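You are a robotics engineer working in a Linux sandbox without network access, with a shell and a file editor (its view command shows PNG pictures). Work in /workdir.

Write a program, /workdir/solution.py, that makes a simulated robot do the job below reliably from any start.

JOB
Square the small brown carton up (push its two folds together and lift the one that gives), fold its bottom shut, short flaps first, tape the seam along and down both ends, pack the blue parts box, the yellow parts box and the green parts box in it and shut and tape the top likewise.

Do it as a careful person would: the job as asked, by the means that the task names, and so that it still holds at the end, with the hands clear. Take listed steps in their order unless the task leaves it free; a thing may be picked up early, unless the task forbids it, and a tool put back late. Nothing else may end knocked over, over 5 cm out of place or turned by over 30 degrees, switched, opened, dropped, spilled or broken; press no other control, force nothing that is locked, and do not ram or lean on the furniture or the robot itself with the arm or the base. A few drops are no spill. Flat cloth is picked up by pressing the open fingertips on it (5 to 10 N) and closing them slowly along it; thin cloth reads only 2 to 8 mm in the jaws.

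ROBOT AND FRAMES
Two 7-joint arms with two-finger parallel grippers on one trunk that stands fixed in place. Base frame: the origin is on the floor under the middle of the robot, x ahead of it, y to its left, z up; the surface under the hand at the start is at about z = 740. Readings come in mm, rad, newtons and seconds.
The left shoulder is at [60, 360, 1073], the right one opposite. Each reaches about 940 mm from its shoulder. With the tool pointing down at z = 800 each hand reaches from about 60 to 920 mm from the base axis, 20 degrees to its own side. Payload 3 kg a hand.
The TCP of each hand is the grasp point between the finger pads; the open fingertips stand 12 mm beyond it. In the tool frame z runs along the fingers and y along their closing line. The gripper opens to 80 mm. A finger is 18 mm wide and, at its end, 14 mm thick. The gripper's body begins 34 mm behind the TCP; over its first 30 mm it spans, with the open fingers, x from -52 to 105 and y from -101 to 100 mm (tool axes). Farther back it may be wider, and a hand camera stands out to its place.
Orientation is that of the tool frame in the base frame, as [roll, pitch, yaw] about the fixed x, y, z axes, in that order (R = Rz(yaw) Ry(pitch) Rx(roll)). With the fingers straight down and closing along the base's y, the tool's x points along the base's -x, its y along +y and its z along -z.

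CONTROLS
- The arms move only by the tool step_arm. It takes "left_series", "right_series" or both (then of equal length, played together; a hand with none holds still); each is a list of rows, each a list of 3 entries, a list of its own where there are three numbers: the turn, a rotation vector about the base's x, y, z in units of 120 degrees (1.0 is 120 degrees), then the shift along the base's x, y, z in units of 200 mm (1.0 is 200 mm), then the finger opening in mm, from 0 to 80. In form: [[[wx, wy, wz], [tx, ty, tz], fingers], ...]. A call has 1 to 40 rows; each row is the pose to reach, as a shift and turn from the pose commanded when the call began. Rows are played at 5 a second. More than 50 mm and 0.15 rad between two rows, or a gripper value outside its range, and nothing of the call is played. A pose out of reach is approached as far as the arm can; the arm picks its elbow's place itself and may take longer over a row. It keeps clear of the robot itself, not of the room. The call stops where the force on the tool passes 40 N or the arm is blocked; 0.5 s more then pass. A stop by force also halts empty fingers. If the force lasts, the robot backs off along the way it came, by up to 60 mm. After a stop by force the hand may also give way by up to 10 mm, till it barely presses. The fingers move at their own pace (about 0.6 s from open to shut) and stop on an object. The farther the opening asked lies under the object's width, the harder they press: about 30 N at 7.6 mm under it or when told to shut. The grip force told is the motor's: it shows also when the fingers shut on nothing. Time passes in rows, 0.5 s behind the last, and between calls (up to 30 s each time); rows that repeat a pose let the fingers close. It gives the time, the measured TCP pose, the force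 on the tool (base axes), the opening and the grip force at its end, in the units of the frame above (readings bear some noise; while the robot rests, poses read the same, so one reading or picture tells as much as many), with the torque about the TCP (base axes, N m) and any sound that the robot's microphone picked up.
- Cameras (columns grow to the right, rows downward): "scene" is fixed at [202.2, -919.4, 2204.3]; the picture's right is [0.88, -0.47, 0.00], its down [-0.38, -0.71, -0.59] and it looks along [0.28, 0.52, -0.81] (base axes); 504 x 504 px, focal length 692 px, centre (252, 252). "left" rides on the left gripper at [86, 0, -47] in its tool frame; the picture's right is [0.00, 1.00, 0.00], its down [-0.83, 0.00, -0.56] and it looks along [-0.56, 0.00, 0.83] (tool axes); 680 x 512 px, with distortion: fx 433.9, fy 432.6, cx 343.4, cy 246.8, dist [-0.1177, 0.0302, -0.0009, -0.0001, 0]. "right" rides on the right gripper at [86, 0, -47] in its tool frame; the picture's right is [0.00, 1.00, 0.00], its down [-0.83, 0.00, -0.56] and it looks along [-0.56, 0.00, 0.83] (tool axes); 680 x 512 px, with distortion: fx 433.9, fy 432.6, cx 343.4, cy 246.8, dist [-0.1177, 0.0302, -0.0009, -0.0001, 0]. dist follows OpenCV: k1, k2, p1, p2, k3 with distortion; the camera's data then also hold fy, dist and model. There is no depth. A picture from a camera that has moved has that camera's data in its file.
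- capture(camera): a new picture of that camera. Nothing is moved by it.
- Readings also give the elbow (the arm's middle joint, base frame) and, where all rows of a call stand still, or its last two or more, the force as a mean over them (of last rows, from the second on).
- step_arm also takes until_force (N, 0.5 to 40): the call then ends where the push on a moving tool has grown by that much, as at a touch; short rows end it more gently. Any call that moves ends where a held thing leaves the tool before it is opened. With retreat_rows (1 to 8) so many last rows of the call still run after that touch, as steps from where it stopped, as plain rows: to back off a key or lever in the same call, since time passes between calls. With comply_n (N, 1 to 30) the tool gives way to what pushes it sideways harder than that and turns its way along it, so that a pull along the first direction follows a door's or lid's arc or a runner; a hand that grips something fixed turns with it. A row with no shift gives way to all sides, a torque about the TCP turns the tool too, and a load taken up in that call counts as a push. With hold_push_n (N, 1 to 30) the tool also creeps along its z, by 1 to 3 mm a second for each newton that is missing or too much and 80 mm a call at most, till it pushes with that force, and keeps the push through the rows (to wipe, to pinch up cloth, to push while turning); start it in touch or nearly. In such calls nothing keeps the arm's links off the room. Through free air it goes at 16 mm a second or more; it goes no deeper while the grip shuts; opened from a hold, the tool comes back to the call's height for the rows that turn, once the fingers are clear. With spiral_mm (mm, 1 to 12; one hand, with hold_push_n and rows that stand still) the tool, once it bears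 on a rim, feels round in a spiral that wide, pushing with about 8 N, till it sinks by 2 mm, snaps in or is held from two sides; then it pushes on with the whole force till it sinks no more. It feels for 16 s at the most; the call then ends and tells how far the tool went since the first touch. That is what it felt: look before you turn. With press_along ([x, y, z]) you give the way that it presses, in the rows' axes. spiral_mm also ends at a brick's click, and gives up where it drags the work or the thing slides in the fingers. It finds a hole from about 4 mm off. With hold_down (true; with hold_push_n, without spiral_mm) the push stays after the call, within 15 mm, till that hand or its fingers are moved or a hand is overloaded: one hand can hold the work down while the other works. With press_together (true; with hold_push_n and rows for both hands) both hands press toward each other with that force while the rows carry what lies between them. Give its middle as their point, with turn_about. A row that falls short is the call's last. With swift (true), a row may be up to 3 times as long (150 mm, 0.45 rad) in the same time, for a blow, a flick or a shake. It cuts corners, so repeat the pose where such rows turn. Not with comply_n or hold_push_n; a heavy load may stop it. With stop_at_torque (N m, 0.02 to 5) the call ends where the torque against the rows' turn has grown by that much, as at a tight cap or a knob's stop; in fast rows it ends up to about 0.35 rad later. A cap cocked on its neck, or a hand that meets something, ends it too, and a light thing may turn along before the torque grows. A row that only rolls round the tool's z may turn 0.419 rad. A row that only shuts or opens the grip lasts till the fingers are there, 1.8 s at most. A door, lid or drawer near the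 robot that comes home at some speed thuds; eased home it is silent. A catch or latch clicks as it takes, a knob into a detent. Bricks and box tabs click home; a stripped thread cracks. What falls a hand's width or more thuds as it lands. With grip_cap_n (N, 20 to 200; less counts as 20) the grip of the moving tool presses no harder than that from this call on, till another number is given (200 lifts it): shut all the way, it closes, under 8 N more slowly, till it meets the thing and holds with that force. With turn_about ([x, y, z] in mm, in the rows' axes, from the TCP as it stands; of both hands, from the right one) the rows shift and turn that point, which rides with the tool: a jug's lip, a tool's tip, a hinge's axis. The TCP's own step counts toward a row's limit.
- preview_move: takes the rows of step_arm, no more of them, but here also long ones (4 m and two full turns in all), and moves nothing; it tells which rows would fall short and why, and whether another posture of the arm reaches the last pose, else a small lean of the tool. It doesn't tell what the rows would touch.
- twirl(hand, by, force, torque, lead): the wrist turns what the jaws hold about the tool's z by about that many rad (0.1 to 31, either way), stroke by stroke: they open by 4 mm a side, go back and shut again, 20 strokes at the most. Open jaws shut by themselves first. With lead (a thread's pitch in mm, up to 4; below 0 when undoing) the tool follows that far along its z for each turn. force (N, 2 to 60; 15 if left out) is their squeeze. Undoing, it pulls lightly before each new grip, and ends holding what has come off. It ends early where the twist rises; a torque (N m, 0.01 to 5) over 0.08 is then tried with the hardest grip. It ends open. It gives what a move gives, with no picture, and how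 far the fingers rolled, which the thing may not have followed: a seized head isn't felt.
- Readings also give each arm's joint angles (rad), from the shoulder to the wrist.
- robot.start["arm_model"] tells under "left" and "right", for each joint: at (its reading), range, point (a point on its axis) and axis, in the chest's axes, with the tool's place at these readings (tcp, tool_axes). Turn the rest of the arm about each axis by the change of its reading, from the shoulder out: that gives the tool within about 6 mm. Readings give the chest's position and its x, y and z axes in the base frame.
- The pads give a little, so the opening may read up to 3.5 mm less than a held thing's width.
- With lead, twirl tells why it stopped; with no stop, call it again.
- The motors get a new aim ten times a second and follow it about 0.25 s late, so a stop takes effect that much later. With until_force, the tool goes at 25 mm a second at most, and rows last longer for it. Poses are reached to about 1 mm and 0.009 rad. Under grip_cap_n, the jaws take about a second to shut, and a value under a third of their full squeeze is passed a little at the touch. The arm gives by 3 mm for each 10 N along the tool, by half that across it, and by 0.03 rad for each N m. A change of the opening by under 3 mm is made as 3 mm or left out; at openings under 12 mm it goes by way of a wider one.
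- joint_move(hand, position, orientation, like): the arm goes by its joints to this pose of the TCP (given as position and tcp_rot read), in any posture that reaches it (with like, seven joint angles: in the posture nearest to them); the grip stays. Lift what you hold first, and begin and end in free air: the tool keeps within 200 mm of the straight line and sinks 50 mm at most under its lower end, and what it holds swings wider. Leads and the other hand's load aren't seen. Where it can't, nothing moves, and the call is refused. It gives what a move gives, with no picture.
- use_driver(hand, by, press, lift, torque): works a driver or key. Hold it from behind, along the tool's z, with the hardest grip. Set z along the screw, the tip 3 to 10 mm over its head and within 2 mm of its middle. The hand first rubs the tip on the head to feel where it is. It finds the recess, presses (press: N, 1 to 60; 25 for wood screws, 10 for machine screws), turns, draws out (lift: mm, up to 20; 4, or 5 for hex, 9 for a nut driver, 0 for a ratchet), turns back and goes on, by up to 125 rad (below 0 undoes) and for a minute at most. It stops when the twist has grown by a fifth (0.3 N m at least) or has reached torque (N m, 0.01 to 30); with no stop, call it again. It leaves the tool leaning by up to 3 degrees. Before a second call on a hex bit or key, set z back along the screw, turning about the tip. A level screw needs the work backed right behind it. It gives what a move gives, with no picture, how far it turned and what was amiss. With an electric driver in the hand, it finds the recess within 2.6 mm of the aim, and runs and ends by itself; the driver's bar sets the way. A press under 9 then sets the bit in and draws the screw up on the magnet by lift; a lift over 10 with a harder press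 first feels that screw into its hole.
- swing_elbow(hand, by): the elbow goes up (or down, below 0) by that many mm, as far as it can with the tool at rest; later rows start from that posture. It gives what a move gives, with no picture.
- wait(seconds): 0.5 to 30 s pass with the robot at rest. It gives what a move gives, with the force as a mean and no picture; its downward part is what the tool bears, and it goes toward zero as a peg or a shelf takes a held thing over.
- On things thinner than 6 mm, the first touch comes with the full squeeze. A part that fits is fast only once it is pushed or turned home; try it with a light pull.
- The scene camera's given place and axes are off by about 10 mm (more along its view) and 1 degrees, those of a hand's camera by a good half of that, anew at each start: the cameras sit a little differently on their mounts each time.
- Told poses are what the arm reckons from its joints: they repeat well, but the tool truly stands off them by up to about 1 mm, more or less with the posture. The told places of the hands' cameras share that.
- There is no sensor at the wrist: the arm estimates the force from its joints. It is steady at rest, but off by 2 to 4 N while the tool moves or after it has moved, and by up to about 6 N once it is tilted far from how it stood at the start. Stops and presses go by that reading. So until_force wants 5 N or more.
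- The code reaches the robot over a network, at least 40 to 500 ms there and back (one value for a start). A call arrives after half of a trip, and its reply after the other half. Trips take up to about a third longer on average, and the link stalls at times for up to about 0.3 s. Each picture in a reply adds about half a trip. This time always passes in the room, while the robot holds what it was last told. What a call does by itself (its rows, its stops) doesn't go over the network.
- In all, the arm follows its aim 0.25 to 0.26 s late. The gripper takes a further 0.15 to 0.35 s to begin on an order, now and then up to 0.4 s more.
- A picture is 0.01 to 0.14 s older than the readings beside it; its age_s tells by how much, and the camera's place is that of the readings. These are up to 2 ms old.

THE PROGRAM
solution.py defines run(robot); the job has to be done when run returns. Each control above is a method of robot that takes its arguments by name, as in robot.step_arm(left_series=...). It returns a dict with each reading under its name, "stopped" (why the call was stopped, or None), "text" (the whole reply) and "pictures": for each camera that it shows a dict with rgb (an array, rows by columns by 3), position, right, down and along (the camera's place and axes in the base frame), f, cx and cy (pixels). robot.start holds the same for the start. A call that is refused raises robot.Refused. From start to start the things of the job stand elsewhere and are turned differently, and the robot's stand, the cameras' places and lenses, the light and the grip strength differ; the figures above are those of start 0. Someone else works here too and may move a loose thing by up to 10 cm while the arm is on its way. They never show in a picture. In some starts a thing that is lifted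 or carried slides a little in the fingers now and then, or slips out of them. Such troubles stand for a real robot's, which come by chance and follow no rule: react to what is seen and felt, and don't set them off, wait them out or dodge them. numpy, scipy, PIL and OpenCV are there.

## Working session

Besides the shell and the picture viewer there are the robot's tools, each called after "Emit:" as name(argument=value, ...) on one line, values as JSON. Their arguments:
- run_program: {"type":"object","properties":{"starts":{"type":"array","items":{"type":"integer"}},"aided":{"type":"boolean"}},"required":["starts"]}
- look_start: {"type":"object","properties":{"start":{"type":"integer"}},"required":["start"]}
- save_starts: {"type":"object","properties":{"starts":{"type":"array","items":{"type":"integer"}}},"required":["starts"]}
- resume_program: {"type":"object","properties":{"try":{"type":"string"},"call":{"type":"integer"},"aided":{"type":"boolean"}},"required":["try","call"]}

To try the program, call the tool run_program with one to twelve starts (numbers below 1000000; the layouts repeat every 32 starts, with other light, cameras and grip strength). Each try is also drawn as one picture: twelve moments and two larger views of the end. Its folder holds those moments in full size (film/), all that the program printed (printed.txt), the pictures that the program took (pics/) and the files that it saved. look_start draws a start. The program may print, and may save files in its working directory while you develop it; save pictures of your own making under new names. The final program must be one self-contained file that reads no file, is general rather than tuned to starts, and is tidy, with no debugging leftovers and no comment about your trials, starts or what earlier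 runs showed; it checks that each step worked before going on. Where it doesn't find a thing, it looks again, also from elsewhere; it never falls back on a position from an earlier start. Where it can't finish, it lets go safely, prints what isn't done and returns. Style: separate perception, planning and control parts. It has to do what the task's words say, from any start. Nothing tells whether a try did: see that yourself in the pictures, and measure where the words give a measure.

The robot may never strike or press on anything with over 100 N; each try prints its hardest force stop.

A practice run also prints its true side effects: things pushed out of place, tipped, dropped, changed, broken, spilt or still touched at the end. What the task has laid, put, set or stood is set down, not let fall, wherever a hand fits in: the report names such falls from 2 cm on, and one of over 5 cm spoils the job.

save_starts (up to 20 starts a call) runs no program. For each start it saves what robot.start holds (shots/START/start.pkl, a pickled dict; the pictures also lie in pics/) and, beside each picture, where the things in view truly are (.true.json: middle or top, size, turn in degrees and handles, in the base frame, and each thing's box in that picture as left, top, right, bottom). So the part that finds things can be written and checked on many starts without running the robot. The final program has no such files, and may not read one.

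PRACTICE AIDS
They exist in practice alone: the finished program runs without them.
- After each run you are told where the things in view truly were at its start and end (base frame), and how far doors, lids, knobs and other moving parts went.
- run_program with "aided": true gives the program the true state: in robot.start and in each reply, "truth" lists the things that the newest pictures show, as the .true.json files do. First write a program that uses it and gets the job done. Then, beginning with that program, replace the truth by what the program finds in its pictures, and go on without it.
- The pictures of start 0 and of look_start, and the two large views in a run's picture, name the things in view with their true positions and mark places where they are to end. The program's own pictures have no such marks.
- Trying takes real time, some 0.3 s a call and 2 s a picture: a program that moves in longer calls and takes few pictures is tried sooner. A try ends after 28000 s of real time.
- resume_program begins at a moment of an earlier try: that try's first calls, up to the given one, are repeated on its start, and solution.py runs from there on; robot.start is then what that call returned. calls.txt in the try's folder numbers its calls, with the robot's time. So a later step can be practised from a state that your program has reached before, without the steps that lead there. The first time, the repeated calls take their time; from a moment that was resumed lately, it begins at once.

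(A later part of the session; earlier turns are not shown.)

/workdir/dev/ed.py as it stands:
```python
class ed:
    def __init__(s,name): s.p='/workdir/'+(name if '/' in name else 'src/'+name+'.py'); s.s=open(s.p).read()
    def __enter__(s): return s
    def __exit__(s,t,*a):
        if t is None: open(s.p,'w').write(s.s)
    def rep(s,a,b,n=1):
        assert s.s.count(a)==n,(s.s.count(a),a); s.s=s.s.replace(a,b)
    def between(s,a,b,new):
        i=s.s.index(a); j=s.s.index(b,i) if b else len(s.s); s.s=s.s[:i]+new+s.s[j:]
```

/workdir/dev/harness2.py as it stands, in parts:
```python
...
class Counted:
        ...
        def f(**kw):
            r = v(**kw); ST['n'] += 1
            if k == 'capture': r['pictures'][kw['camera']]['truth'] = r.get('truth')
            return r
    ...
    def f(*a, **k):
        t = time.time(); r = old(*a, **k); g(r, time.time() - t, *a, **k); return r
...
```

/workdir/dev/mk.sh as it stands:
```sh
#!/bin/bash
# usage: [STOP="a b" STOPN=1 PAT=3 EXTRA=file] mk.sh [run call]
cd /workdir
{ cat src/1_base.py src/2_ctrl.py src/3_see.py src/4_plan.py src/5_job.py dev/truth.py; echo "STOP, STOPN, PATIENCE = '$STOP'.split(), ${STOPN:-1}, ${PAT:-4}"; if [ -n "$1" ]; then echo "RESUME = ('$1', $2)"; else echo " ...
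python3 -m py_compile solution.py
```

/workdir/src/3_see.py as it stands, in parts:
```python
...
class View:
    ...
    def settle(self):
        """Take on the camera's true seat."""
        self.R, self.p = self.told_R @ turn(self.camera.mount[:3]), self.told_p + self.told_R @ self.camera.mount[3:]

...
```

```bash
cd /workdir; cut -c1-200 runs/072_start123/log.txt | head -30
```

```text
== look_round @444 t=1146
    [462] CARTON look_round [ 671.2 -215.6  839.6] 80.7 op90.8 [54. 84. 67. 78.] err[-1.3 -1.4  0.5 -0. ] [  1.  -4.  14. -10.] (8, 0.97, 3748, 0.82) 2.2s 
    [462] GUN None None err None (0, 0.47, 1165) 0.6s {'name': 'red tape gun', 'centre': [729.0, -638.0, 786.0], 'size': [307.0, 125.0, 58.0], 'yaw': -6.0, 'tilt': 90, 'foot_top_z': [706.0, 865.0], 'h
    [462] GUN [ 695.2 -636.9  763.5] -7.7 1 err [-0.2 -2.9 -1.7] (0, 0.48, 1180) (0, 0.26, 958) 48 more 20.8s {'name': 'red tape gun', 'centre': [729.0, -638.0, 786.0], 'size': [307.0, 125.0, 58.0], '
== right_gun @465 t=1206
    [467] GUN [ 693.2 -638.2  763.5] -6.3 1 err [-2.1 -4.5 -0.3] (1, 0.84, 522) 0.2s {'name': 'red tape gun', 'centre': [729.0, -638.0, 786.0], 'size': [307.0, 125.0, 58.0], 'yaw': -6.0, 'tilt': 90, '
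    [469] GUN None None err None (1, 0.58, 432) 0.1s {'name': 'red tape gun', 'centre': [729.0, -638.0, 786.0], 'size': [307.0, 125.0, 58.0], 'yaw': -6.0, 'tilt': 90, 'foot_top_z': [706.0, 865.0], 'ha
    [471] GUN [ 694.7 -637.1  763.5] -7.1 1 err [-0.6 -3.2 -1.1] (1, 0.92, 517) 0.3s {'name': 'red tape gun', 'centre': [729.0, -638.0, 786.0], 'size': [307.0, 125.0, 58.0], 'yaw': -6.0, 'tilt': 90, '
    [473] inhand grasp_gun red t c[-80.5   0.8 -28.2] h[11.   1.   0.1] tilt 90 g34.0 z758
    [474] inhand right_gun red t c[-81.6   1.2 -24.8] h[10.1  0.3 -0.4] tilt 54 g34.0 z779
  [475] right_gun:1735 | r lag[-1.2 -0.6 -1.9] F[ 2.5  2.  -1.8] g54.8   
== look_round @478 t=1241
! moved red ta [ 729. -638.  786.] -> [ 816. -574.  769.] tilt 0 in lookround
    [496] CARTON look_round [ 671.2 -215.7  839.6] 80.7 op90.8 [54. 88. 53. 84.] err[-1.4 -1.5  0.4 -0. ] [ 1. -0.  1. -4.] (8, 0.99, 4235, 0.92) 1.9s 
    [496] GUN None None err None (1, 0.57, 1924) 0.4s 
    [496] GUN [ 781.1 -595.9  769. ] 4.0 0 err [ 0.2 -1.9 -0. ] (0, 0.98, 1450) 0.4s 
== tape_seam @499 t=1281
! stopped
```

```bash
cd /workdir; PAT=6 dev/mk.sh
```

```text
(no output)
```

Emit:
run_program(starts=[128,129,131,134,138,140,143,145,146,148,150,151], aided=true)

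```text
start 128: the simulator could not run this start; take another

start 129: the simulator could not run this start; take another

start 131: the simulator could not run this start; take another

start 134: the simulator could not run this start; take another

start 138: the simulator could not run this start; take another

start 140: the simulator could not run this start; take another

start 143: the simulator could not run this start; take another

start 145: the simulator could not run this start; take another

start 146: the program ran to its end; ended at 966 s after 368 calls; force stops 0; side effects: none; picture: runs/073_start146/film.png
truly, at the start (base frame, mm): small brown carton middle [730.0, -150.0, 742.0], turned -90.0 degrees; blue parts box middle [618.0, 146.0, 760.0], turned 138.0 degrees; small brown carton inside top [685.0, -150.0, 828.0], turned -90.0 degrees; yellow parts box middle [731.0, 130.0, 760.0], turned 78.0 degrees; green parts box middle [855.0, 68.0, 760.0], turned -126.0 degrees; red button middle [640.0, 330.0, 746.0], turned -90.0 degrees; small brown carton back bottom flap middle [636.0, -320.0, 752.0], turned to 0.0 degrees (shut 90.0, open 0.0); small brown carton front bottom flap middle [636.0, -150.0, 742.0], turned to 0.0 degrees (shut 90.0, open 0.0); small brown carton left bottom flap middle [640.0, -115.0, 749.0], turned to 0.0 degrees (shut 90.0, open 0.0); cream shaft socket middle [633.0, 408.0, 750.0], turned -80.0 degrees; small brown carton right bottom flap middle [640.0, -355.0, 745.0], turned to -0.0 degrees (shut 90.0, open 0.0); blue upper shell middle [760.0, 310.0, 750.0], turned 5.0 degrees; small brown carton back wall middle [730.0, -320.0, 752.0], turned to 178.0 degrees (shut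 90.0, open 0.0); white catch middle [699.0, 415.0, 745.0], turned -105.0 degrees; small brown carton left wall middle [730.0, -115.0, 749.0], turned to 2.0 degrees (shut 90.0, open 0.0); small brown carton right wall middle [730.0, -355.0, 745.0], turned to 2.0 degrees (shut 90.0, open 0.0)
truly, at the end (base frame, mm): small brown carton middle [663.0, -310.0, 792.0], turned 174.0 degrees; cream shaft socket middle [633.0, 408.0, 750.0], turned -80.0 degrees; red button middle [640.0, 330.0, 746.0], turned -90.0 degrees; yellow lock block middle [620.0, 505.0, 748.0], turned -70.0 degrees; white catch middle [699.0, 415.0, 745.0], turned -105.0 degrees; small brown carton front top flap middle [668.0, -267.0, 843.0], turned to 90.2 degrees (shut 90.0, open 0.0); blue upper shell middle [760.0, 310.0, 750.0], turned 5.0 degrees; small brown carton right top flap middle [593.0, -215.0, 839.0], turned to 90.0 degrees (shut 90.0, open 0.0)
truly, parts that move: small brown carton back bottom flap turns from 90 (shut) to 0 (open) degrees: 0 at the start, -3 to 90.3 on the way, 90 at the end; small brown carton front bottom flap turns from 90 (shut) to 0 (open) degrees: 0 at the start, -5.1 to 90.3 on the way, 90 at the end; small brown carton left bottom flap turns from 90 (shut) to 0 (open) degrees: 0 at the start, 0 to 116.9 on the way, 89.7 at the end; small brown carton right bottom flap turns from 90 (shut) to 0 (open) degrees: -0 at the start, -0 to 117.5 on the way, 89.7 at the end; small brown carton back wall turns from 90 (shut) to 0 (open) degrees: 178 at the start, 90.3 to 178 on the way, 90.8 at the end; small brown carton left wall turns from 90 (shut) to 0 (open) degrees: 2 at the start, 2 to 89.7 on the way, 89.2 at the end; small brown carton right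 wall turns from 90 (shut) to 0 (open) degrees: 2 at the start, 2 to 89.7 on the way, 89.2 at the end; small brown carton left top flap turns from 90 (shut) to 0 (open) degrees: 0 at the start, -0.4 to 119.2 on the way, 90 at the end
[223] ! moved yellow [731. 130. 760.] -> [669. 115. 760.] tilt 0 in liftbox
[368] Done.

start 148: the simulator could not run this start; take another

start 150: the simulator could not run this start; take another

start 151: the program ran to its end; ended at 1044 s after 422 calls; force stops 0; side effects: none; picture: runs/073_start151/film.png
truly, at the start (base frame, mm): small brown carton middle [748.0, -238.0, 742.0], turned -96.0 degrees; blue parts box middle [605.0, 3.0, 760.0], turned 73.0 degrees; small brown carton inside top [704.0, -233.0, 828.0], turned -96.0 degrees; yellow parts box middle [648.0, 132.0, 760.0], turned -5.0 degrees; green parts box middle [781.0, 12.0, 760.0], turned -81.0 degrees; red button middle [640.0, 280.0, 746.0], turned -90.0 degrees; small brown carton front bottom flap middle [655.0, -228.0, 742.0], turned to 0.0 degrees (shut 90.0, open 0.0); small brown carton left bottom flap middle [663.0, -193.0, 749.0], turned to 0.0 degrees (shut 90.0, open 0.0); small brown carton back bottom flap middle [636.0, -396.0, 752.0], turned to 0.0 degrees (shut 90.0, open 0.0); cream shaft socket middle [633.0, 359.0, 750.0], turned -80.0 degrees; small brown carton right bottom flap middle [636.0, -432.0, 745.0], turned to -0.0 degrees (shut 90.0, open 0.0); small brown carton left wall middle [752.0, -203.0, 749.0], turned to 2.0 degrees (shut 90.0, open 0.0); blue upper shell middle [760.0, 260.0, 750.0], turned 5.0 degrees; small brown carton back wall middle [730.0, -407.0, 752.0], turned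 to 178.0 degrees (shut 90.0, open 0.0); white catch middle [699.0, 365.0, 745.0], turned -105.0 degrees; small brown carton right wall middle [726.0, -442.0, 745.0], turned to 2.0 degrees (shut 90.0, open 0.0)
truly, at the end (base frame, mm): small brown carton middle [656.0, -296.0, 792.0], turned 170.0 degrees; small brown carton front top flap middle [663.0, -254.0, 843.0], turned to 90.2 degrees (shut 90.0, open 0.0); blue upper shell middle [760.0, 260.0, 750.0], turned 5.0 degrees
truly, parts that move: small brown carton front bottom flap turns from 90 (shut) to 0 (open) degrees: 0 at the start, -3.8 to 90.3 on the way, 90 at the end; small brown carton left bottom flap turns from 90 (shut) to 0 (open) degrees: 0 at the start, 0 to 116.9 on the way, 89.7 at the end; small brown carton back bottom flap turns from 90 (shut) to 0 (open) degrees: 0 at the start, -2.9 to 90.3 on the way, 90 at the end; small brown carton right bottom flap turns from 90 (shut) to 0 (open) degrees: -0 at the start, -0.3 to 118.5 on the way, 89.7 at the end; small brown carton left wall turns from 90 (shut) to 0 (open) degrees: 2 at the start, 2 to 89.4 on the way, 89.2 at the end; small brown carton back wall turns from 90 (shut) to 0 (open) degrees: 178 at the start, 90.6 to 178 on the way, 90.8 at the end; small brown carton right wall turns from 90 (shut) to 0 (open) degrees: 2 at the start, 2 to 89.4 on the way, 89.2 at the end; small brown carton back top flap turns from 90 (shut) to 0 (open) degrees: 0 at the start, -0.3 to 90.3 on the way, 90.3 at the end
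[38] ! moved blue p [605.   3. 760.] -> [655.  31. 760.] tilt 0 in liftbox
[242] ! slip at [array([640., 132., 880.])] [('pack', 1973)] 
[242] Trouble in pack: the held thing has slipped out.
[302] ! moved green  [777. 127. 760.] -> [680.  -7. 760.] tilt 0 in liftbox
[422] Done.
```

```bash
cd /workdir; ls -d runs/073*; for d in runs/073*; do echo $d $(ls $d | wc -l) $(tail -1 $d/log.txt 2>/dev/null | cut -c1-100); done; free -m; df -h /workdir /tmp | tail -2; du -sh runs; uptime
```

```text
runs/073_start128
runs/073_start129
runs/073_start131
runs/073_start134
runs/073_start138
runs/073_start140
runs/073_start143
runs/073_start145
runs/073_start146
runs/073_start148
runs/073_start150
runs/073_start151
runs/073_start128 17 [18] GUN [ 717.7 -540.3 769. ] 4.8 0 err [-0.9 2.8 -0.2] (0, 0.99, 1971) 3.3s
runs/073_start129 18 [18] BOX green [877.5 51.7 740. ] 87 40 err [ 2.5 -1.3 0.3] (0.9, 1038, 0.98, -2.3) (0.96, 11
runs/073_start131 17 [18] BOX blue [620. 89.6 740. ] 120 40 err [ 1. 0.6 -0.6] (0.83, 1329, 0.98, -2.1) (0.83, 1
runs/073_start134 17 [18] CARTON look_round [730.9 -99.6 740. ] -0.0 op2.0 [ 0. -0. -0. 0.] err[ 0.9 0.4 -0. 0. ]
runs/073_start138 17 [18] GUN [ 718.2 -543.7 769. ] 5.0 0 err [-0.7 -0.6 0. ] (0, 0.98, 1870) 3.3s
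runs/073_start140 17 [18] GUN [ 717.1 -594.4 769. ] 4.7 0 err [-1.8 -1.2 -0.3] (0, 0.97, 1648) 3.7s
runs/073_start143 17 [18] GUN [ 716.5 -544.6 769. ] 4.8 0 err [-2.4 -1.3 -0.2] (0, 0.99, 1885) 3.5s
runs/073_start145 17 [18] GUN [ 706.8 -530.8 769. ] 5.5 0 err [-2. 0.4 0.5] (0, 0.95, 2146) 3.4s
runs/073_start146 115 Done.
runs/073_start148 17 [18] BOX blue [631.3 184.2 740. ] 56 40 err [-0.7 -0.8 -0.2] (1.0, 1389, 0.98, -1.2) (0.13, 123
runs/073_start150 17 [18] GUN [ 714.7 -642.9 769. ] 4.6 0 err [-4.1 0.5 -0.4] (0, 0.97, 1303) 4.0s
runs/073_start151 138 Done.
               total        used        free      shared  buff/cache   available
Mem:            3984         367        3525          13         318        3617
Swap:              0           0           0
/dev/vda        252G   11G   71G  14% /
/dev/vda        252G   11G   71G  14% /
9.4G	runs
 07:00:06 up  7:56,  0 users,  load average: 0.22, 3.69, 8.33
```

```bash
cd /workdir; for d in runs/073*; do echo $d $(stat -c %y $d/v018* | cut -c12-19) $(stat -c %y $d/log.txt | cut -c12-19) $(stat -c %y $d/solution.py | cut -c12-19); done; cut -c1-250 runs/073_start129/log.txt; cut -c1-250 runs/073_start146/log.txt | head -8;  ls runs/073_start129; cat runs/073_start129/printed.txt | head
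```

```text
runs/073_start128 06:39:00 06:39:54 06:38:42
runs/073_start129 06:39:00 06:39:56 06:38:42
runs/073_start131 06:39:01 06:39:58 06:38:43
runs/073_start134 06:39:16 06:49:00 06:38:54
runs/073_start138 06:39:12 06:48:55 06:38:52
runs/073_start140 06:39:27 06:49:00 06:39:04
runs/073_start143 06:38:59 06:39:48 06:38:42
runs/073_start145 06:39:13 06:48:57 06:38:54
runs/073_start146 06:39:28 06:58:54 06:39:05
runs/073_start148 06:39:14 06:49:04 06:38:54
runs/073_start150 06:39:29 06:48:58 06:39:06
runs/073_start151 06:39:26 06:59:37 06:39:03
== look_round @0 t=0
CALIB True [(array([ 0.2,  0.4, -0.1, -0.9, -3.2, 13.1]), [0.019999999552965164, 0.12999999523162842]), (array([ 0.3, -0.5, -0.1,  5.6, -4.6,  0.6]), [0.10000000149011612, 0.18000000715255737])] 13.3s
    [18] CARTON look_round [ 708.3 -161.1  740. ] 5.6 op1.7 [0. 0. 0. 0.] err[ 0.1 -2.1 -0.4 -0.3] [0. 0. 0. 0.] (8, 1.0, 6328, 0.77) 9.7s 
    [18] GUN [ 708.  -552.8  769. ] -4.0 0 err [-2.9 -0.   0. ] (0, 0.94, 1918) 2.7s 
    [18] BOX blue [613.3 118.1 740. ] 8 40 err [ 0.3 -0.9 -0.2]  (0.91, 1320, 0.98, -1.5) (0.38, 1018, 0.47, -3.5) 8 more 20.6s 
    [18] BOX yellow [759.5  66.9 740. ] 105 40 err [ 0.5 -1.1 -0.4]  (0.92, 1300, 0.99, -1.5) (0.92, 1297, 0.99, -1.6) 4.1s 
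    [18] BOX green [877.5  51.7 740. ] 87 40 err [ 2.5 -1.3  0.3]  (0.9, 1038, 0.98, -2.3) (0.96, 1123, 0.98, -2.1) 4.0s 
== look_round @0 t=0
CALIB True [(array([ 0.4, -0.1,  0.2,  5.5,  1.2,  5.6]), [0.05000000074505806, 0.1599999964237213]), (array([ 0.6, -0.3,  0.3, -1.9,  0.5, -4.7]), [0.0, 0.10999999940395355])] 28.0s
    [18] CARTON look_round [ 732.1 -150.7  740. ] 0.1 op2.0 [ 0. -0. -0.  0.] err[ 2.1 -0.7  0.1  0. ] [ 0. -0. -0.  0.] (8, 0.99, 5946, 0.75) 535.1s 
    [18] GUN [ 720.1 -594.1  769. ] 5.4 0 err [ 1.2 -1.2  0.4] (0, 0.44, 886) (0, 0.98, 1689) 6.2s 
    [18] BOX blue [620.  145.3 740. ] 138 40 err [ 2.  -0.7 -0.1]  (0.83, 1501, 0.98, -1.5) (0.41, 945, 0.46, 4.3) 7 more 11.0s 
    [18] BOX yellow [732.8 129.  740. ] 78 40 err [ 1.8 -1.   0.2]  (0.98, 1363, 0.98, -1.5) (0.99, 1443, 0.98, -1.4) 0.8s 
    [18] BOX green [857.7  66.5 740. ] 54 40 err [ 2.7 -1.5  0.1]  (0.67, 1272, 0.98, -2.3) (0.66, 1128, 0.98, -2.4) 13 more 7.2s 
== square_up @19 t=26
clutter.png
log.txt
pics
printed.txt
solution.py
state.pkl
v002_lookround_l.pkl
v003_lookround_r.pkl
v005_lookround_l.pkl
v006_lookround_r.pkl
v008_lookround_l.pkl
v009_lookround_r.pkl
v011_lookround_l.pkl
v012_lookround_r.pkl
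v014_lookround_l.pkl
v015_lookround_r.pkl
v017_lookround_l.pkl
v018_lookround_r.pkl
```

```bash
cd /workdir; grep -n "shades\|brightest" src/*.py dev/harness2.py | cut -c1-170; cat > /tmp/e2.py <<'E'
import sys; sys.path.insert(0,'/workdir/dev')
from ed import ed
with ed('1_base') as f:
    f.rep("import itertools\n", "import functools\nimport itertools\n")
with ed('3_see') as f:
    f.between("        logs = np.log(cv2.GaussianBlur(self.rgb", "    def settle(self):", "        self.known = {}\n\n")
    f.rep('''    def tint(self):''', '''    @property
    @functools.lru_cache(maxsize=4)
    def shades(self):
        """For each pixel the logarithms of green, of red over green and of green over blue."""
        logs = np.log(cv2.GaussianBlur(self.rgb.astype(np.float32), None, 0.7) + 6)
        return cv2.transform(logs, np.array([(0, 1, 0), (1, -1, 0), (0, 1, -1)], float))

    def tint(self):''')
    f.rep("""            self.known[stuff] = np.clip(0.5 + 5 * margin, 0, 1)
        return self.known[stuff]
""", """            self.known[stuff] = (255 * np.clip(0.5 + 5 * margin, 0, 1)).astype(np.uint8)
        return self.known[stuff] / np.float32(255)
""")
    f.rep("""        votes *= self.clear * np.clip((self.brightest - 12) / 15, 0, 1)
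""", """        brightest = np.max(cv2.split(cv2.GaussianBlur(self.rgb, None, 0.7)), 0).astype(np.float32)
        votes *= self.clear * np.clip((brightest - 12) / 15, 0, 1)
""")
E
python3 /tmp/e2.py; python3 /tmp/mem.py; rm -rf runs/0[0-5]*/v*.pkl runs/0[0-5]*/pics; du -sh runs
```

```text
src/3_see.py:117:        self.brightest, self.known = np.exp(logs.max(2)) - 6, {}
src/3_see.py:118:        self.shades = np.dstack([logs[..., 1], logs[..., 0] - logs[..., 1], logs[..., 1] - logs[..., 2]])
src/3_see.py:160:        return self.shades[..., 1:] - self.camera.cast.astype(np.float32)
src/3_see.py:177:        votes *= self.clear * np.clip((self.brightest - 12) / 15, 0, 1)
src/3_see.py:227:    tints = np.vstack([view.read(view.shades, view.project(spots)[:, None])[view.shows(spots), 0, 1:] for view in views])
src/3_see.py:282:        profiles = view.read(view.shades, grid).reshape(shape).mean(2)
src/3_see.py:432:        orange = view.read(cv2.GaussianBlur(2 * view.shades[..., 1] + view.shades[..., 2], None, 1.5), view.project(points))
src/3_see.py:554:        tint, light = cv2.GaussianBlur(view.tint(), None, 1.5), view.shades[..., 0]
import 94 94 0.5
load 106 106 0.5
views 134 134 0.6
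calib 239 192 5.3
carton 239 207 6.7
gun 239 209 7.7
box 239 224 15.1
clutter 241 241 15.9
[ 732.1 -150.7  740. ] 0.14594795806361674 [ 720.2 -594.2  769. ] 5.447524787744726 [(array([620. , 145.3, 740. ]), 137.9244286538922), (array([732.9, 129. , 740. ]), 78.19502450971854), (array([857.7,  66.5, 740. ]), 54.07779768193029)] 20499
8.2G	runs
```

```bash
cd /workdir; PAT=6 dev/mk.sh
```

```text
(no output)
```

Emit:
run_program(starts=[128,129,131,134,138,140,143,145], aided=true)

```text
start 128: the program ran to its end; ended at 953 s after 392 calls; force stops 0; side effects: none; picture: runs/074_start128/film.png
truly, at the start (base frame, mm): small brown carton middle [730.0, -100.0, 742.0], turned -90.0 degrees; blue parts box middle [637.0, 227.0, 760.0], turned 119.0 degrees; small brown carton inside top [685.0, -100.0, 828.0], turned -90.0 degrees; yellow parts box middle [662.0, 92.0, 760.0], turned 39.0 degrees; green parts box middle [856.0, 103.0, 760.0], turned -52.0 degrees; small brown carton back bottom flap middle [636.0, -270.0, 752.0], turned to 0.0 degrees (shut 90.0, open 0.0); small brown carton right bottom flap middle [640.0, -305.0, 745.0], turned to -0.0 degrees (shut 90.0, open 0.0); small brown carton front bottom flap middle [636.0, -100.0, 742.0], turned to 0.0 degrees (shut 90.0, open 0.0); small brown carton back wall middle [730.0, -270.0, 752.0], turned to 178.0 degrees (shut 90.0, open 0.0); small brown carton left bottom flap middle [640.0, -65.0, 749.0], turned to 0.0 degrees (shut 90.0, open 0.0); small brown carton right wall middle [730.0, -305.0, 745.0], turned to 2.0 degrees (shut 90.0, open 0.0); red button middle [640.0, 380.0, 746.0], turned -90.0 degrees; blue upper shell middle [760.0, 360.0, 750.0],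 turned 5.0 degrees; small brown carton left wall middle [730.0, -65.0, 749.0], turned to 2.0 degrees (shut 90.0, open 0.0); cream shaft socket middle [633.0, 459.0, 750.0], turned -80.0 degrees; white catch middle [699.0, 465.0, 745.0], turned -105.0 degrees
truly, at the end (base frame, mm): small brown carton middle [670.0, -311.0, 792.0], turned 171.0 degrees; red button middle [640.0, 380.0, 746.0], turned -90.0 degrees; cream shaft socket middle [633.0, 459.0, 750.0], turned -80.0 degrees; yellow lock block middle [620.0, 555.0, 748.0], turned -70.0 degrees; white catch middle [699.0, 465.0, 745.0], turned -105.0 degrees; blue upper shell middle [760.0, 360.0, 750.0], turned 5.0 degrees; small brown carton front top flap middle [677.0, -268.0, 843.0], turned to 90.2 degrees (shut 90.0, open 0.0)
truly, parts that move: small brown carton back bottom flap turns from 90 (shut) to 0 (open) degrees: 0 at the start, -3 to 90.3 on the way, 90 at the end; small brown carton right bottom flap turns from 90 (shut) to 0 (open) degrees: -0 at the start, -0 to 118.6 on the way, 89.7 at the end; small brown carton front bottom flap turns from 90 (shut) to 0 (open) degrees: 0 at the start, -4.3 to 90.3 on the way, 90 at the end; small brown carton back wall turns from 90 (shut) to 0 (open) degrees: 178 at the start, 90.2 to 178 on the way, 90.8 at the end; small brown carton left bottom flap turns from 90 (shut) to 0 (open) degrees: 0 at the start, 0 to 117.4 on the way, 89.7 at the end; small brown carton right wall turns from 90 (shut) to 0 (open) degrees: 2 at the start, 2 to 89.8 on the way, 89.2 at the end; small brown carton left wall turns from 90 (shut) to 0 (open) degrees: 2 at the start, 2 to 89.8 on the way, 89.2 at the end; small brown carton left top flap turns from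 90 (shut) to 0 (open) degrees: 0 at the start, -0.5 to 116.9 on the way, 90 at the end
[30] ! moved yellow [662.  92. 760.] -> [811. 258. 760.] tilt 0 in liftbox
[203] ! moved blue p [637. 227. 760.] -> [716.  42. 760.] tilt 0 in liftbox
[249] ! moved yellow [811. 258. 760.] -> [692.  -5. 760.] tilt 0 in liftbox
[392] Done.

start 129: the program ran to its end; ended at 924 s after 395 calls; force stops 0; side effects: none; picture: runs/074_start129/film.png
truly, at the start (base frame, mm): small brown carton middle [708.0, -159.0, 742.0], turned -84.0 degrees; blue parts box middle [613.0, 119.0, 760.0], turned 8.0 degrees; small brown carton inside top [663.0, -164.0, 828.0], turned -84.0 degrees; yellow parts box middle [759.0, 68.0, 760.0], turned -75.0 degrees; green parts box middle [875.0, 53.0, 760.0], turned 87.0 degrees; small brown carton back bottom flap middle [632.0, -338.0, 752.0], turned to 0.0 degrees (shut 90.0, open 0.0); small brown carton front bottom flap middle [614.0, -169.0, 742.0], turned to 0.0 degrees (shut 90.0, open 0.0); blue upper shell middle [760.0, 310.0, 750.0], turned 5.0 degrees; small brown carton left bottom flap middle [615.0, -134.0, 749.0], turned to 0.0 degrees (shut 90.0, open 0.0); red button middle [640.0, 330.0, 746.0], turned -90.0 degrees; small brown carton right bottom flap middle [640.0, -373.0, 745.0], turned to -0.0 degrees (shut 90.0, open 0.0); small brown carton back wall middle [725.0, -328.0, 752.0], turned to 178.0 degrees (shut 90.0, open 0.0); small brown carton left wall middle [704.0, -124.0, 749.0], turned to 2.0 degrees (shut 90.0, open 0.0); small brown carton right wall middle [729.0, -363.0, 745.0], turned to 2.0 degrees (shut 90.0, open 0.0); cream shaft socket middle [633.0, 409.0, 750.0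], turned -80.0 degrees; white catch middle [699.0, 415.0, 745.0], turned -105.0 degrees
truly, at the end (base frame, mm): small brown carton middle [656.0, -298.0, 792.0], turned 169.0 degrees; cream shaft socket middle [633.0, 409.0, 750.0], turned -80.0 degrees; red button middle [640.0, 330.0, 746.0], turned -90.0 degrees; yellow lock block middle [620.0, 505.0, 748.0], turned -70.0 degrees; white catch middle [699.0, 415.0, 745.0], turned -105.0 degrees; blue upper shell middle [760.0, 310.0, 750.0], turned 5.0 degrees; small brown carton front top flap middle [665.0, -256.0, 843.0], turned to 90.2 degrees (shut 90.0, open 0.0)
truly, parts that move: small brown carton back bottom flap turns from 90 (shut) to 0 (open) degrees: 0 at the start, -3 to 90.3 on the way, 90 at the end; small brown carton front bottom flap turns from 90 (shut) to 0 (open) degrees: 0 at the start, -4 to 90.3 on the way, 90 at the end; small brown carton left bottom flap turns from 90 (shut) to 0 (open) degrees: 0 at the start, 0 to 116.4 on the way, 89.7 at the end; small brown carton right bottom flap turns from 90 (shut) to 0 (open) degrees: -0 at the start, -0 to 118.4 on the way, 89.7 at the end; small brown carton back wall turns from 90 (shut) to 0 (open) degrees: 178 at the start, 90.2 to 178 on the way, 90.7 at the end; small brown carton left wall turns from 90 (shut) to 0 (open) degrees: 2 at the start, 2 to 89.8 on the way, 89.3 at the end; small brown carton right wall turns from 90 (shut) to 0 (open) degrees: 2 at the start, 2 to 89.8 on the way, 89.3 at the end; small brown carton left top flap turns from 90 (shut) to 0 (open) degrees: 0 at the start, -1 to 116.9 on the way, 90 at the end
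[30] ! moved yellow [759.  68. 760.] -> [679. 222. 760.] tilt 0 in liftbox
[238] ! moved yellow [679. 222. 760.] -> [632. 151. 760.] tilt 0 in liftbox
[275] ! moved green  [776. 102. 760.] -> [669.  -5. 760.] tilt 0 in liftbox
[395] Done.

start 131: the program ran to its end; ended at 1020 s after 415 calls; force stops 0; side effects: none; picture: runs/074_start131/film.png
truly, at the start (base frame, mm): small brown carton middle [657.0, -165.0, 742.0], turned -84.0 degrees; blue parts box middle [619.0, 89.0, 760.0], turned 121.0 degrees; small brown carton inside top [613.0, -170.0, 828.0], turned -84.0 degrees; yellow parts box middle [731.0, 41.0, 760.0], turned -79.0 degrees; green parts box middle [890.0, 118.0, 760.0], turned 169.0 degrees; small brown carton back bottom flap middle [580.0, -344.0, 752.0], turned to 0.0 degrees (shut 90.0, open 0.0); red button middle [640.0, 280.0, 746.0], turned -90.0 degrees; cream shaft socket middle [633.0, 359.0, 750.0], turned -80.0 degrees; small brown carton right bottom flap middle [587.0, -378.0, 745.0], turned to -0.0 degrees (shut 90.0, open 0.0); small brown carton front bottom flap middle [564.0, -175.0, 742.0], turned to 0.0 degrees (shut 90.0, open 0.0); small brown carton back wall middle [674.0, -334.0, 752.0], turned to 178.0 degrees (shut 90.0, open 0.0); small brown carton left bottom flap middle [564.0, -139.0, 749.0], turned to 0.0 degrees (shut 90.0, open 0.0); blue upper shell middle [760.0, 260.0, 750.0], turned 5.0 degrees; small brown carton right wall middle [677.0, -370.0, 745.0], turned to 2.0 degrees (shut 90.0, open 0.0); white catch middle [699.0, 365.0, 745.0], turned -105.0 degrees; small brown carton left wall middle [653.0, -130.0, 749.0], turned to 2.0 degrees (shut 90.0, open 0.0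)
truly, at the end (base frame, mm): small brown carton middle [662.0, -312.0, 792.0], turned 172.0 degrees; small brown carton front top flap middle [668.0, -270.0, 843.0], turned to 90.2 degrees (shut 90.0, open 0.0); small brown carton right top flap middle [595.0, -215.0, 839.0], turned to 90.0 degrees (shut 90.0, open 0.0)
truly, parts that move: small brown carton back bottom flap turns from 90 (shut) to 0 (open) degrees: 0 at the start, -3 to 90.3 on the way, 90 at the end; small brown carton right bottom flap turns from 90 (shut) to 0 (open) degrees: -0 at the start, -0.2 to 117.9 on the way, 89.7 at the end; small brown carton front bottom flap turns from 90 (shut) to 0 (open) degrees: 0 at the start, -4.1 to 90.3 on the way, 90 at the end; small brown carton back wall turns from 90 (shut) to 0 (open) degrees: 178 at the start, 90.3 to 178 on the way, 90.8 at the end; small brown carton left bottom flap turns from 90 (shut) to 0 (open) degrees: 0 at the start, 0 to 115.7 on the way, 89.7 at the end; small brown carton right wall turns from 90 (shut) to 0 (open) degrees: 2 at the start, 2 to 89.7 on the way, 89.2 at the end; small brown carton left wall turns from 90 (shut) to 0 (open) degrees: 2 at the start, 2 to 89.7 on the way, 89.2 at the end; small brown carton back top flap turns from 90 (shut) to 0 (open) degrees: 0 at the start, -0.3 to 90.3 on the way, 90.3 at the end
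[31] ! moved yellow [731.  41. 760.] -> [816.  52. 760.] tilt 0 in pick
[33] Trouble in square_up: the yellow parts box is not where it was.
[283] ! moved green  [798. 162. 760.] -> [681.  -7. 760.] tilt 0 in liftbox
[415] Done.

start 134: the program ran to its end; ended at 1057 s after 382 calls; force stops 0; side effects: none; picture: runs/074_start134/film.png
truly, at the start (base frame, mm): small brown carton middle [730.0, -100.0, 742.0], turned -90.0 degrees; blue parts box middle [602.0, 223.0, 760.0], turned 135.0 degrees; small brown carton inside top [685.0, -100.0, 828.0], turned -90.0 degrees; yellow parts box middle [730.0, 140.0, 760.0], turned -93.0 degrees; green parts box middle [850.0, 142.0, 760.0], turned -174.0 degrees; small brown carton back bottom flap middle [636.0, -270.0, 752.0], turned to 0.0 degrees (shut 90.0, open 0.0); small brown carton right bottom flap middle [640.0, -305.0, 745.0], turned to -0.0 degrees (shut 90.0, open 0.0); small brown carton back wall middle [730.0, -270.0, 752.0], turned to 178.0 degrees (shut 90.0, open 0.0); small brown carton front bottom flap middle [636.0, -100.0, 742.0], turned to 0.0 degrees (shut 90.0, open 0.0); small brown carton left bottom flap middle [640.0, -65.0, 749.0], turned to 0.0 degrees (shut 90.0, open 0.0); small brown carton left wall middle [730.0, -65.0, 749.0], turned to 2.0 degrees (shut 90.0, open 0.0); small brown carton back top flap middle [824.0, -270.0, 752.0], turned to 0.0 degrees (shut 90.0, open 0.0); small brown carton front top flap middle [824.0, -100.0, 742.0], turned to 0.0 degrees (shut 90.0, open 0.0); small brown carton left top flap middle [820.0, -65.0, 749.0], turned to 0.0 degrees (shut 90.0, open 0.0); red button middle [640.0, 380.0, 746.0], turned -90.0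 degrees; cream shaft socket middle [633.0, 458.0, 750.0], turned -80.0 degrees
truly, at the end (base frame, mm): small brown carton middle [660.0, -297.0, 792.0], turned 170.0 degrees; red button middle [640.0, 380.0, 746.0], turned -90.0 degrees; cream shaft socket middle [633.0, 458.0, 750.0], turned -80.0 degrees; white catch middle [699.0, 465.0, 745.0], turned -105.0 degrees; blue upper shell middle [760.0, 360.0, 750.0], turned 5.0 degrees; small brown carton front top flap middle [668.0, -255.0, 843.0], turned to 90.2 degrees (shut 90.0, open 0.0)
truly, parts that move: small brown carton back bottom flap turns from 90 (shut) to 0 (open) degrees: 0 at the start, -3.1 to 90.3 on the way, 90 at the end; small brown carton right bottom flap turns from 90 (shut) to 0 (open) degrees: -0 at the start, -0.6 to 119.4 on the way, 89.7 at the end; small brown carton back wall turns from 90 (shut) to 0 (open) degrees: 178 at the start, 90.3 to 178 on the way, 90.8 at the end; small brown carton front bottom flap turns from 90 (shut) to 0 (open) degrees: 0 at the start, -4.6 to 90.3 on the way, 90 at the end; small brown carton left bottom flap turns from 90 (shut) to 0 (open) degrees: 0 at the start, 0 to 117 on the way, 89.7 at the end; small brown carton left wall turns from 90 (shut) to 0 (open) degrees: 2 at the start, 2 to 89.7 on the way, 89.2 at the end; small brown carton back top flap turns from 90 (shut) to 0 (open) degrees: 0 at the start, -0.3 to 90.3 on the way, 90.3 at the end; small brown carton front top flap turns from 90 (shut) to 0 (open) degrees: 0 at the start, -4.7 to 90.3 on the way, 90.2 at the end
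[190] ! moved blue p [602. 223. 760.] -> [741.  -6. 760.] tilt 0 in liftbox
[227] ! moved yellow [730. 140. 760.] -> [632. 151. 760.] tilt 0 in liftbox
[382] Done.

start 138: the program ran to its end; ended at 963 s after 389 calls; force stops 0; side effects: none; picture: runs/074_start138/film.png
truly, at the start (base frame, mm): small brown carton middle [730.0, -100.0, 742.0], turned -90.0 degrees; blue parts box middle [915.0, 106.0, 760.0], turned 109.0 degrees; small brown carton inside top [685.0, -100.0, 828.0], turned -90.0 degrees; yellow parts box middle [658.0, 217.0, 760.0], turned 137.0 degrees; green parts box middle [815.0, 119.0, 760.0], turned 89.0 degrees; small brown carton front bottom flap middle [636.0, -100.0, 742.0], turned to 0.0 degrees (shut 90.0, open 0.0); red button middle [640.0, 380.0, 746.0], turned -90.0 degrees; small brown carton left bottom flap middle [640.0, -65.0, 749.0], turned to 0.0 degrees (shut 90.0, open 0.0); small brown carton back bottom flap middle [636.0, -270.0, 752.0], turned to 0.0 degrees (shut 90.0, open 0.0); small brown carton right bottom flap middle [640.0, -305.0, 745.0], turned to -0.0 degrees (shut 90.0, open 0.0); blue upper shell middle [760.0, 360.0, 750.0], turned 5.0 degrees; small brown carton left wall middle [730.0, -65.0, 749.0], turned to 2.0 degrees (shut 90.0, open 0.0); cream shaft socket middle [633.0, 459.0, 750.0], turned -80.0 degrees; small brown carton back wall middle [730.0, -270.0, 752.0], turned to 178.0 degrees (shut 90.0, open 0.0); white catch middle [699.0, 465.0, 745.0], turned -105.0 degrees; small brown carton right wall middle [730.0, -305.0, 745.0], turned to 2.0 degrees (shut 90.0, open 0.0)
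truly, at the end (base frame, mm): small brown carton middle [658.0, -302.0, 792.0], turned 170.0 degrees; red button middle [640.0, 380.0, 746.0], turned -90.0 degrees; cream shaft socket middle [633.0, 459.0, 750.0], turned -80.0 degrees; yellow lock block middle [620.0, 555.0, 748.0], turned -70.0 degrees; white catch middle [699.0, 465.0, 745.0], turned -105.0 degrees; blue upper shell middle [760.0, 360.0, 750.0], turned 5.0 degrees; small brown carton front top flap middle [665.0, -259.0, 843.0], turned to 90.2 degrees (shut 90.0, open 0.0)
truly, parts that move: small brown carton front bottom flap turns from 90 (shut) to 0 (open) degrees: 0 at the start, -3.6 to 90.3 on the way, 90 at the end; small brown carton left bottom flap turns from 90 (shut) to 0 (open) degrees: 0 at the start, 0 to 116.8 on the way, 89.7 at the end; small brown carton back bottom flap turns from 90 (shut) to 0 (open) degrees: 0 at the start, -3.1 to 90.3 on the way, 90 at the end; small brown carton right bottom flap turns from 90 (shut) to 0 (open) degrees: -0 at the start, -0.4 to 119.1 on the way, 89.8 at the end; small brown carton left wall turns from 90 (shut) to 0 (open) degrees: 2 at the start, 2 to 90.3 on the way, 89.2 at the end; small brown carton back wall turns from 90 (shut) to 0 (open) degrees: 178 at the start, 89.7 to 178 on the way, 90.8 at the end; small brown carton right wall turns from 90 (shut) to 0 (open) degrees: 2 at the start, 2 to 90.3 on the way, 89.2 at the end; small brown carton left top flap turns from 90 (shut) to 0 (open) degrees: 0 at the start, -0.4 to 117.4 on the way, 90 at the end
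[243] ! moved yellow [658. 217. 760.] -> [742.  -6. 760.] tilt 0 in liftbox
[389] Done.

start 140: the program ran to its end; ended at 961 s after 451 calls; force stops 0; side effects: none; picture: runs/074_start140/film.png
truly, at the start (base frame, mm): small brown carton middle [730.0, -150.0, 742.0], turned -90.0 degrees; blue parts box middle [630.0, 90.0, 760.0], turned -86.0 degrees; small brown carton inside top [685.0, -150.0, 828.0], turned -90.0 degrees; yellow parts box middle [769.0, 89.0, 760.0], turned -8.0 degrees; green parts box middle [907.0, 146.0, 760.0], turned 83.0 degrees; small brown carton back bottom flap middle [636.0, -320.0, 752.0], turned to 0.0 degrees (shut 90.0, open 0.0); small brown carton front bottom flap middle [636.0, -150.0, 742.0], turned to 0.0 degrees (shut 90.0, open 0.0); small brown carton right bottom flap middle [640.0, -355.0, 745.0], turned to -0.0 degrees (shut 90.0, open 0.0); small brown carton left bottom flap middle [640.0, -115.0, 749.0], turned to 0.0 degrees (shut 90.0, open 0.0); small brown carton back wall middle [730.0, -320.0, 752.0], turned to 178.0 degrees (shut 90.0, open 0.0); small brown carton right wall middle [730.0, -355.0, 745.0], turned to 2.0 degrees (shut 90.0, open 0.0); small brown carton left wall middle [730.0, -115.0, 749.0], turned to 2.0 degrees (shut 90.0, open 0.0); red button middle [640.0, 330.0, 746.0], turned -90.0 degrees; small brown carton back top flap middle [824.0, -320.0, 752.0], turned to 0.0 degrees (shut 90.0, open 0.0); cream shaft socket middle [633.0, 408.0, 750.0], turned -80.0 degrees; small brown carton right top flap middle [820.0, -355.0, 745.0], turned to -0.0 degrees (shut 90.0, open 0.0)
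truly, at the end (base frame, mm): small brown carton middle [650.0, -302.0, 792.0], turned 170.0 degrees; cream shaft socket middle [633.0, 408.0, 750.0], turned -80.0 degrees; yellow lock block middle [620.0, 505.0, 748.0], turned -70.0 degrees; white catch middle [699.0, 415.0, 745.0], turned -105.0 degrees; small brown carton front top flap middle [657.0, -260.0, 843.0], turned to 90.2 degrees (shut 90.0, open 0.0); blue upper shell middle [760.0, 310.0, 750.0], turned 5.0 degrees
truly, parts that move: small brown carton back bottom flap turns from 90 (shut) to 0 (open) degrees: 0 at the start, -2.9 to 90.3 on the way, 90 at the end; small brown carton front bottom flap turns from 90 (shut) to 0 (open) degrees: 0 at the start, -4.9 to 90.3 on the way, 90 at the end; small brown carton right bottom flap turns from 90 (shut) to 0 (open) degrees: -0 at the start, -0 to 119.4 on the way, 89.7 at the end; small brown carton left bottom flap turns from 90 (shut) to 0 (open) degrees: 0 at the start, 0 to 117.2 on the way, 89.7 at the end; small brown carton back wall turns from 90 (shut) to 0 (open) degrees: 178 at the start, 89 to 178 on the way, 90.7 at the end; small brown carton right wall turns from 90 (shut) to 0 (open) degrees: 2 at the start, 2 to 91 on the way, 89.3 at the end; small brown carton left wall turns from 90 (shut) to 0 (open) degrees: 2 at the start, 2 to 91 on the way, 89.3 at the end; small brown carton back top flap turns from 90 (shut) to 0 (open) degrees: 0 at the start, -0.4 to 90.3 on the way, 90.3 at the end
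[38] ! moved blue p [630.  90. 760.] -> [631. 152. 760.] tilt 0 in liftbox
[162] ! slip at [array([ 717., -594.,  846.])] [('put_gun', 1771), ('tape_seam', 1679)] thud
[162] ! thud in [('put_gun', 1771), ('tape_seam', 1679)]
[162] Trouble in tape_seam: the held thing has slipped out.
[233] ! moved blue p [631. 152. 760.] -> [645.  97. 760.] tilt 0 in pick
[235] ! moved blue p [645.  97. 760.] -> [655.  56. 760.] tilt 0 in pick
[235] Trouble in pack: the blue parts box is not where it was.
[295] ! moved yellow [769.  89. 760.] -> [631. 152. 760.] tilt 0 in liftbox
[332] ! moved green  [775. 210. 760.] -> [664.  -8. 760.] tilt 0 in liftbox
[451] Done.

start 143: the program ran to its end; ended at 872 s after 380 calls; force stops 0; side effects: none; picture: runs/074_start143/film.png
truly, at the start (base frame, mm): small brown carton middle [730.0, -100.0, 742.0], turned -90.0 degrees; blue parts box middle [611.0, 163.0, 760.0], turned 69.0 degrees; small brown carton inside top [685.0, -100.0, 828.0], turned -90.0 degrees; yellow parts box middle [715.0, 101.0, 760.0], turned 91.0 degrees; green parts box middle [885.0, 198.0, 760.0], turned -17.0 degrees; small brown carton back bottom flap middle [636.0, -270.0, 752.0], turned to 0.0 degrees (shut 90.0, open 0.0); small brown carton back wall middle [730.0, -270.0, 752.0], turned to 178.0 degrees (shut 90.0, open 0.0); small brown carton front bottom flap middle [636.0, -100.0, 742.0], turned to 0.0 degrees (shut 90.0, open 0.0); small brown carton left bottom flap middle [640.0, -65.0, 749.0], turned to 0.0 degrees (shut 90.0, open 0.0); small brown carton right bottom flap middle [640.0, -305.0, 745.0], turned to -0.0 degrees (shut 90.0, open 0.0); red button middle [640.0, 380.0, 746.0], turned -90.0 degrees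; small brown carton left wall middle [730.0, -65.0, 749.0], turned to 2.0 degrees (shut 90.0, open 0.0); small brown carton right wall middle [730.0, -305.0, 745.0], turned to 2.0 degrees (shut 90.0, open 0.0); small brown carton back top flap middle [824.0, -270.0, 752.0], turned to 0.0 degrees (shut 90.0, open 0.0); small brown carton front top flap middle [824.0, -100.0, 742.0], turned to 0.0 degrees (shut 90.0, open 0.0); cream shaft socket middle [633.0, 459.0, 750.0], turned -80.0 degrees
truly, at the end (base frame, mm): small brown carton middle [657.0, -300.0, 792.0], turned 170.0 degrees; red button middle [640.0, 380.0, 746.0], turned -90.0 degrees; cream shaft socket middle [633.0, 459.0, 750.0], turned -80.0 degrees; yellow lock block middle [620.0, 555.0, 748.0], turned -70.0 degrees; white catch middle [699.0, 465.0, 745.0], turned -105.0 degrees; blue upper shell middle [760.0, 360.0, 750.0], turned 5.0 degrees; small brown carton front top flap middle [664.0, -257.0, 843.0], turned to 90.2 degrees (shut 90.0, open 0.0)
truly, parts that move: small brown carton back bottom flap turns from 90 (shut) to 0 (open) degrees: 0 at the start, -3 to 90.3 on the way, 90 at the end; small brown carton back wall turns from 90 (shut) to 0 (open) degrees: 178 at the start, 89.4 to 178 on the way, 90.7 at the end; small brown carton front bottom flap turns from 90 (shut) to 0 (open) degrees: 0 at the start, -4 to 90.3 on the way, 90 at the end; small brown carton left bottom flap turns from 90 (shut) to 0 (open) degrees: 0 at the start, 0 to 116.1 on the way, 89.7 at the end; small brown carton right bottom flap turns from 90 (shut) to 0 (open) degrees: -0 at the start, -0.4 to 118.1 on the way, 89.7 at the end; small brown carton left wall turns from 90 (shut) to 0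 (open) degrees: 2 at the start, 2 to 90.6 on the way, 89.3 at the end; small brown carton right wall turns from 90 (shut) to 0 (open) degrees: 2 at the start, 2 to 90.6 on the way, 89.3 at the end; small brown carton back top flap turns from 90 (shut) to 0 (open) degrees: 0 at the start, -0.3 to 90.3 on the way, 90.3 at the end
[30] ! moved yellow [715. 101. 760.] -> [788. 115. 760.] tilt 0 in liftbox
[224] ! moved yellow [788. 115. 760.] -> [632. 152. 760.] tilt 0 in liftbox
[380] Done.

start 145: the program ran to its end; ended at 948 s after 377 calls; force stops 0; side effects: none; picture: runs/074_start145/film.png
truly, at the start (base frame, mm): small brown carton middle [740.0, -118.0, 742.0], turned -99.0 degrees; blue parts box middle [808.0, 117.0, 760.0], turned -21.0 degrees; small brown carton inside top [696.0, -111.0, 828.0], turned -99.0 degrees; yellow parts box middle [706.0, 241.0, 760.0], turned 87.0 degrees; green parts box middle [828.0, 220.0, 760.0], turned -163.0 degrees; small brown carton back bottom flap middle [620.0, -271.0, 752.0], turned to 0.0 degrees (shut 90.0, open 0.0); red button middle [640.0, 380.0, 746.0], turned -90.0 degrees; small brown carton right bottom flap middle [619.0, -306.0, 745.0], turned to -0.0 degrees (shut 90.0, open 0.0); small brown carton front bottom flap middle [647.0, -103.0, 742.0], turned to 0.0 degrees (shut 90.0, open 0.0); small brown carton left bottom flap middle [656.0, -69.0, 749.0], turned to 0.0 degrees (shut 90.0, open 0.0); cream shaft socket middle [633.0, 459.0, 750.0], turned -80.0 degrees; blue upper shell middle [760.0, 360.0, 750.0], turned 5.0 degrees; small brown carton back wall middle [713.0, -286.0, 752.0], turned to 178.0 degrees (shut 90.0, open 0.0); small brown carton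 right wall middle [707.0, -321.0, 745.0], turned to 2.0 degrees (shut 90.0, open 0.0); white catch middle [699.0, 465.0, 745.0], turned -105.0 degrees; small brown carton left wall middle [745.0, -83.0, 749.0], turned to 2.0 degrees (shut 90.0, open 0.0)
truly, at the end (base frame, mm): small brown carton middle [655.0, -297.0, 792.0], turned 170.0 degrees; blue upper shell middle [760.0, 360.0, 750.0], turned 5.0 degrees; small brown carton front top flap middle [663.0, -255.0, 843.0], turned to 90.2 degrees (shut 90.0, open 0.0)
truly, parts that move: small brown carton back bottom flap turns from 90 (shut) to 0 (open) degrees: 0 at the start, -3 to 90.3 on the way, 90 at the end; small brown carton right bottom flap turns from 90 (shut) to 0 (open) degrees: -0 at the start, -0.5 to 118.5 on the way, 89.7 at the end; small brown carton front bottom flap turns from 90 (shut) to 0 (open) degrees: 0 at the start, -4.3 to 90.3 on the way, 90 at the end; small brown carton left bottom flap turns from 90 (shut) to 0 (open) degrees: 0 at the start, 0 to 117.7 on the way, 89.7 at the end; small brown carton back wall turns from 90 (shut) to 0 (open) degrees: 178 at the start, 88.2 to 178 on the way, 90.8 at the end; small brown carton right wall turns from 90 (shut) to 0 (open) degrees: 2 at the start, 2 to 91.8 on the way, 89.2 at the end; small brown carton left wall turns from 90 (shut) to 0 (open) degrees: 2 at the start, 2 to 91.8 on the way, 89.2 at the end; small brown carton left top flap turns from 90 (shut) to 0 (open) degrees: 0 at the start, -0.5 to 118.3 on the way, 90 at the end
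[232] ! moved yellow [706. 241. 760.] -> [669. 114. 760.] tilt 0 in liftbox
[377] Done.
```

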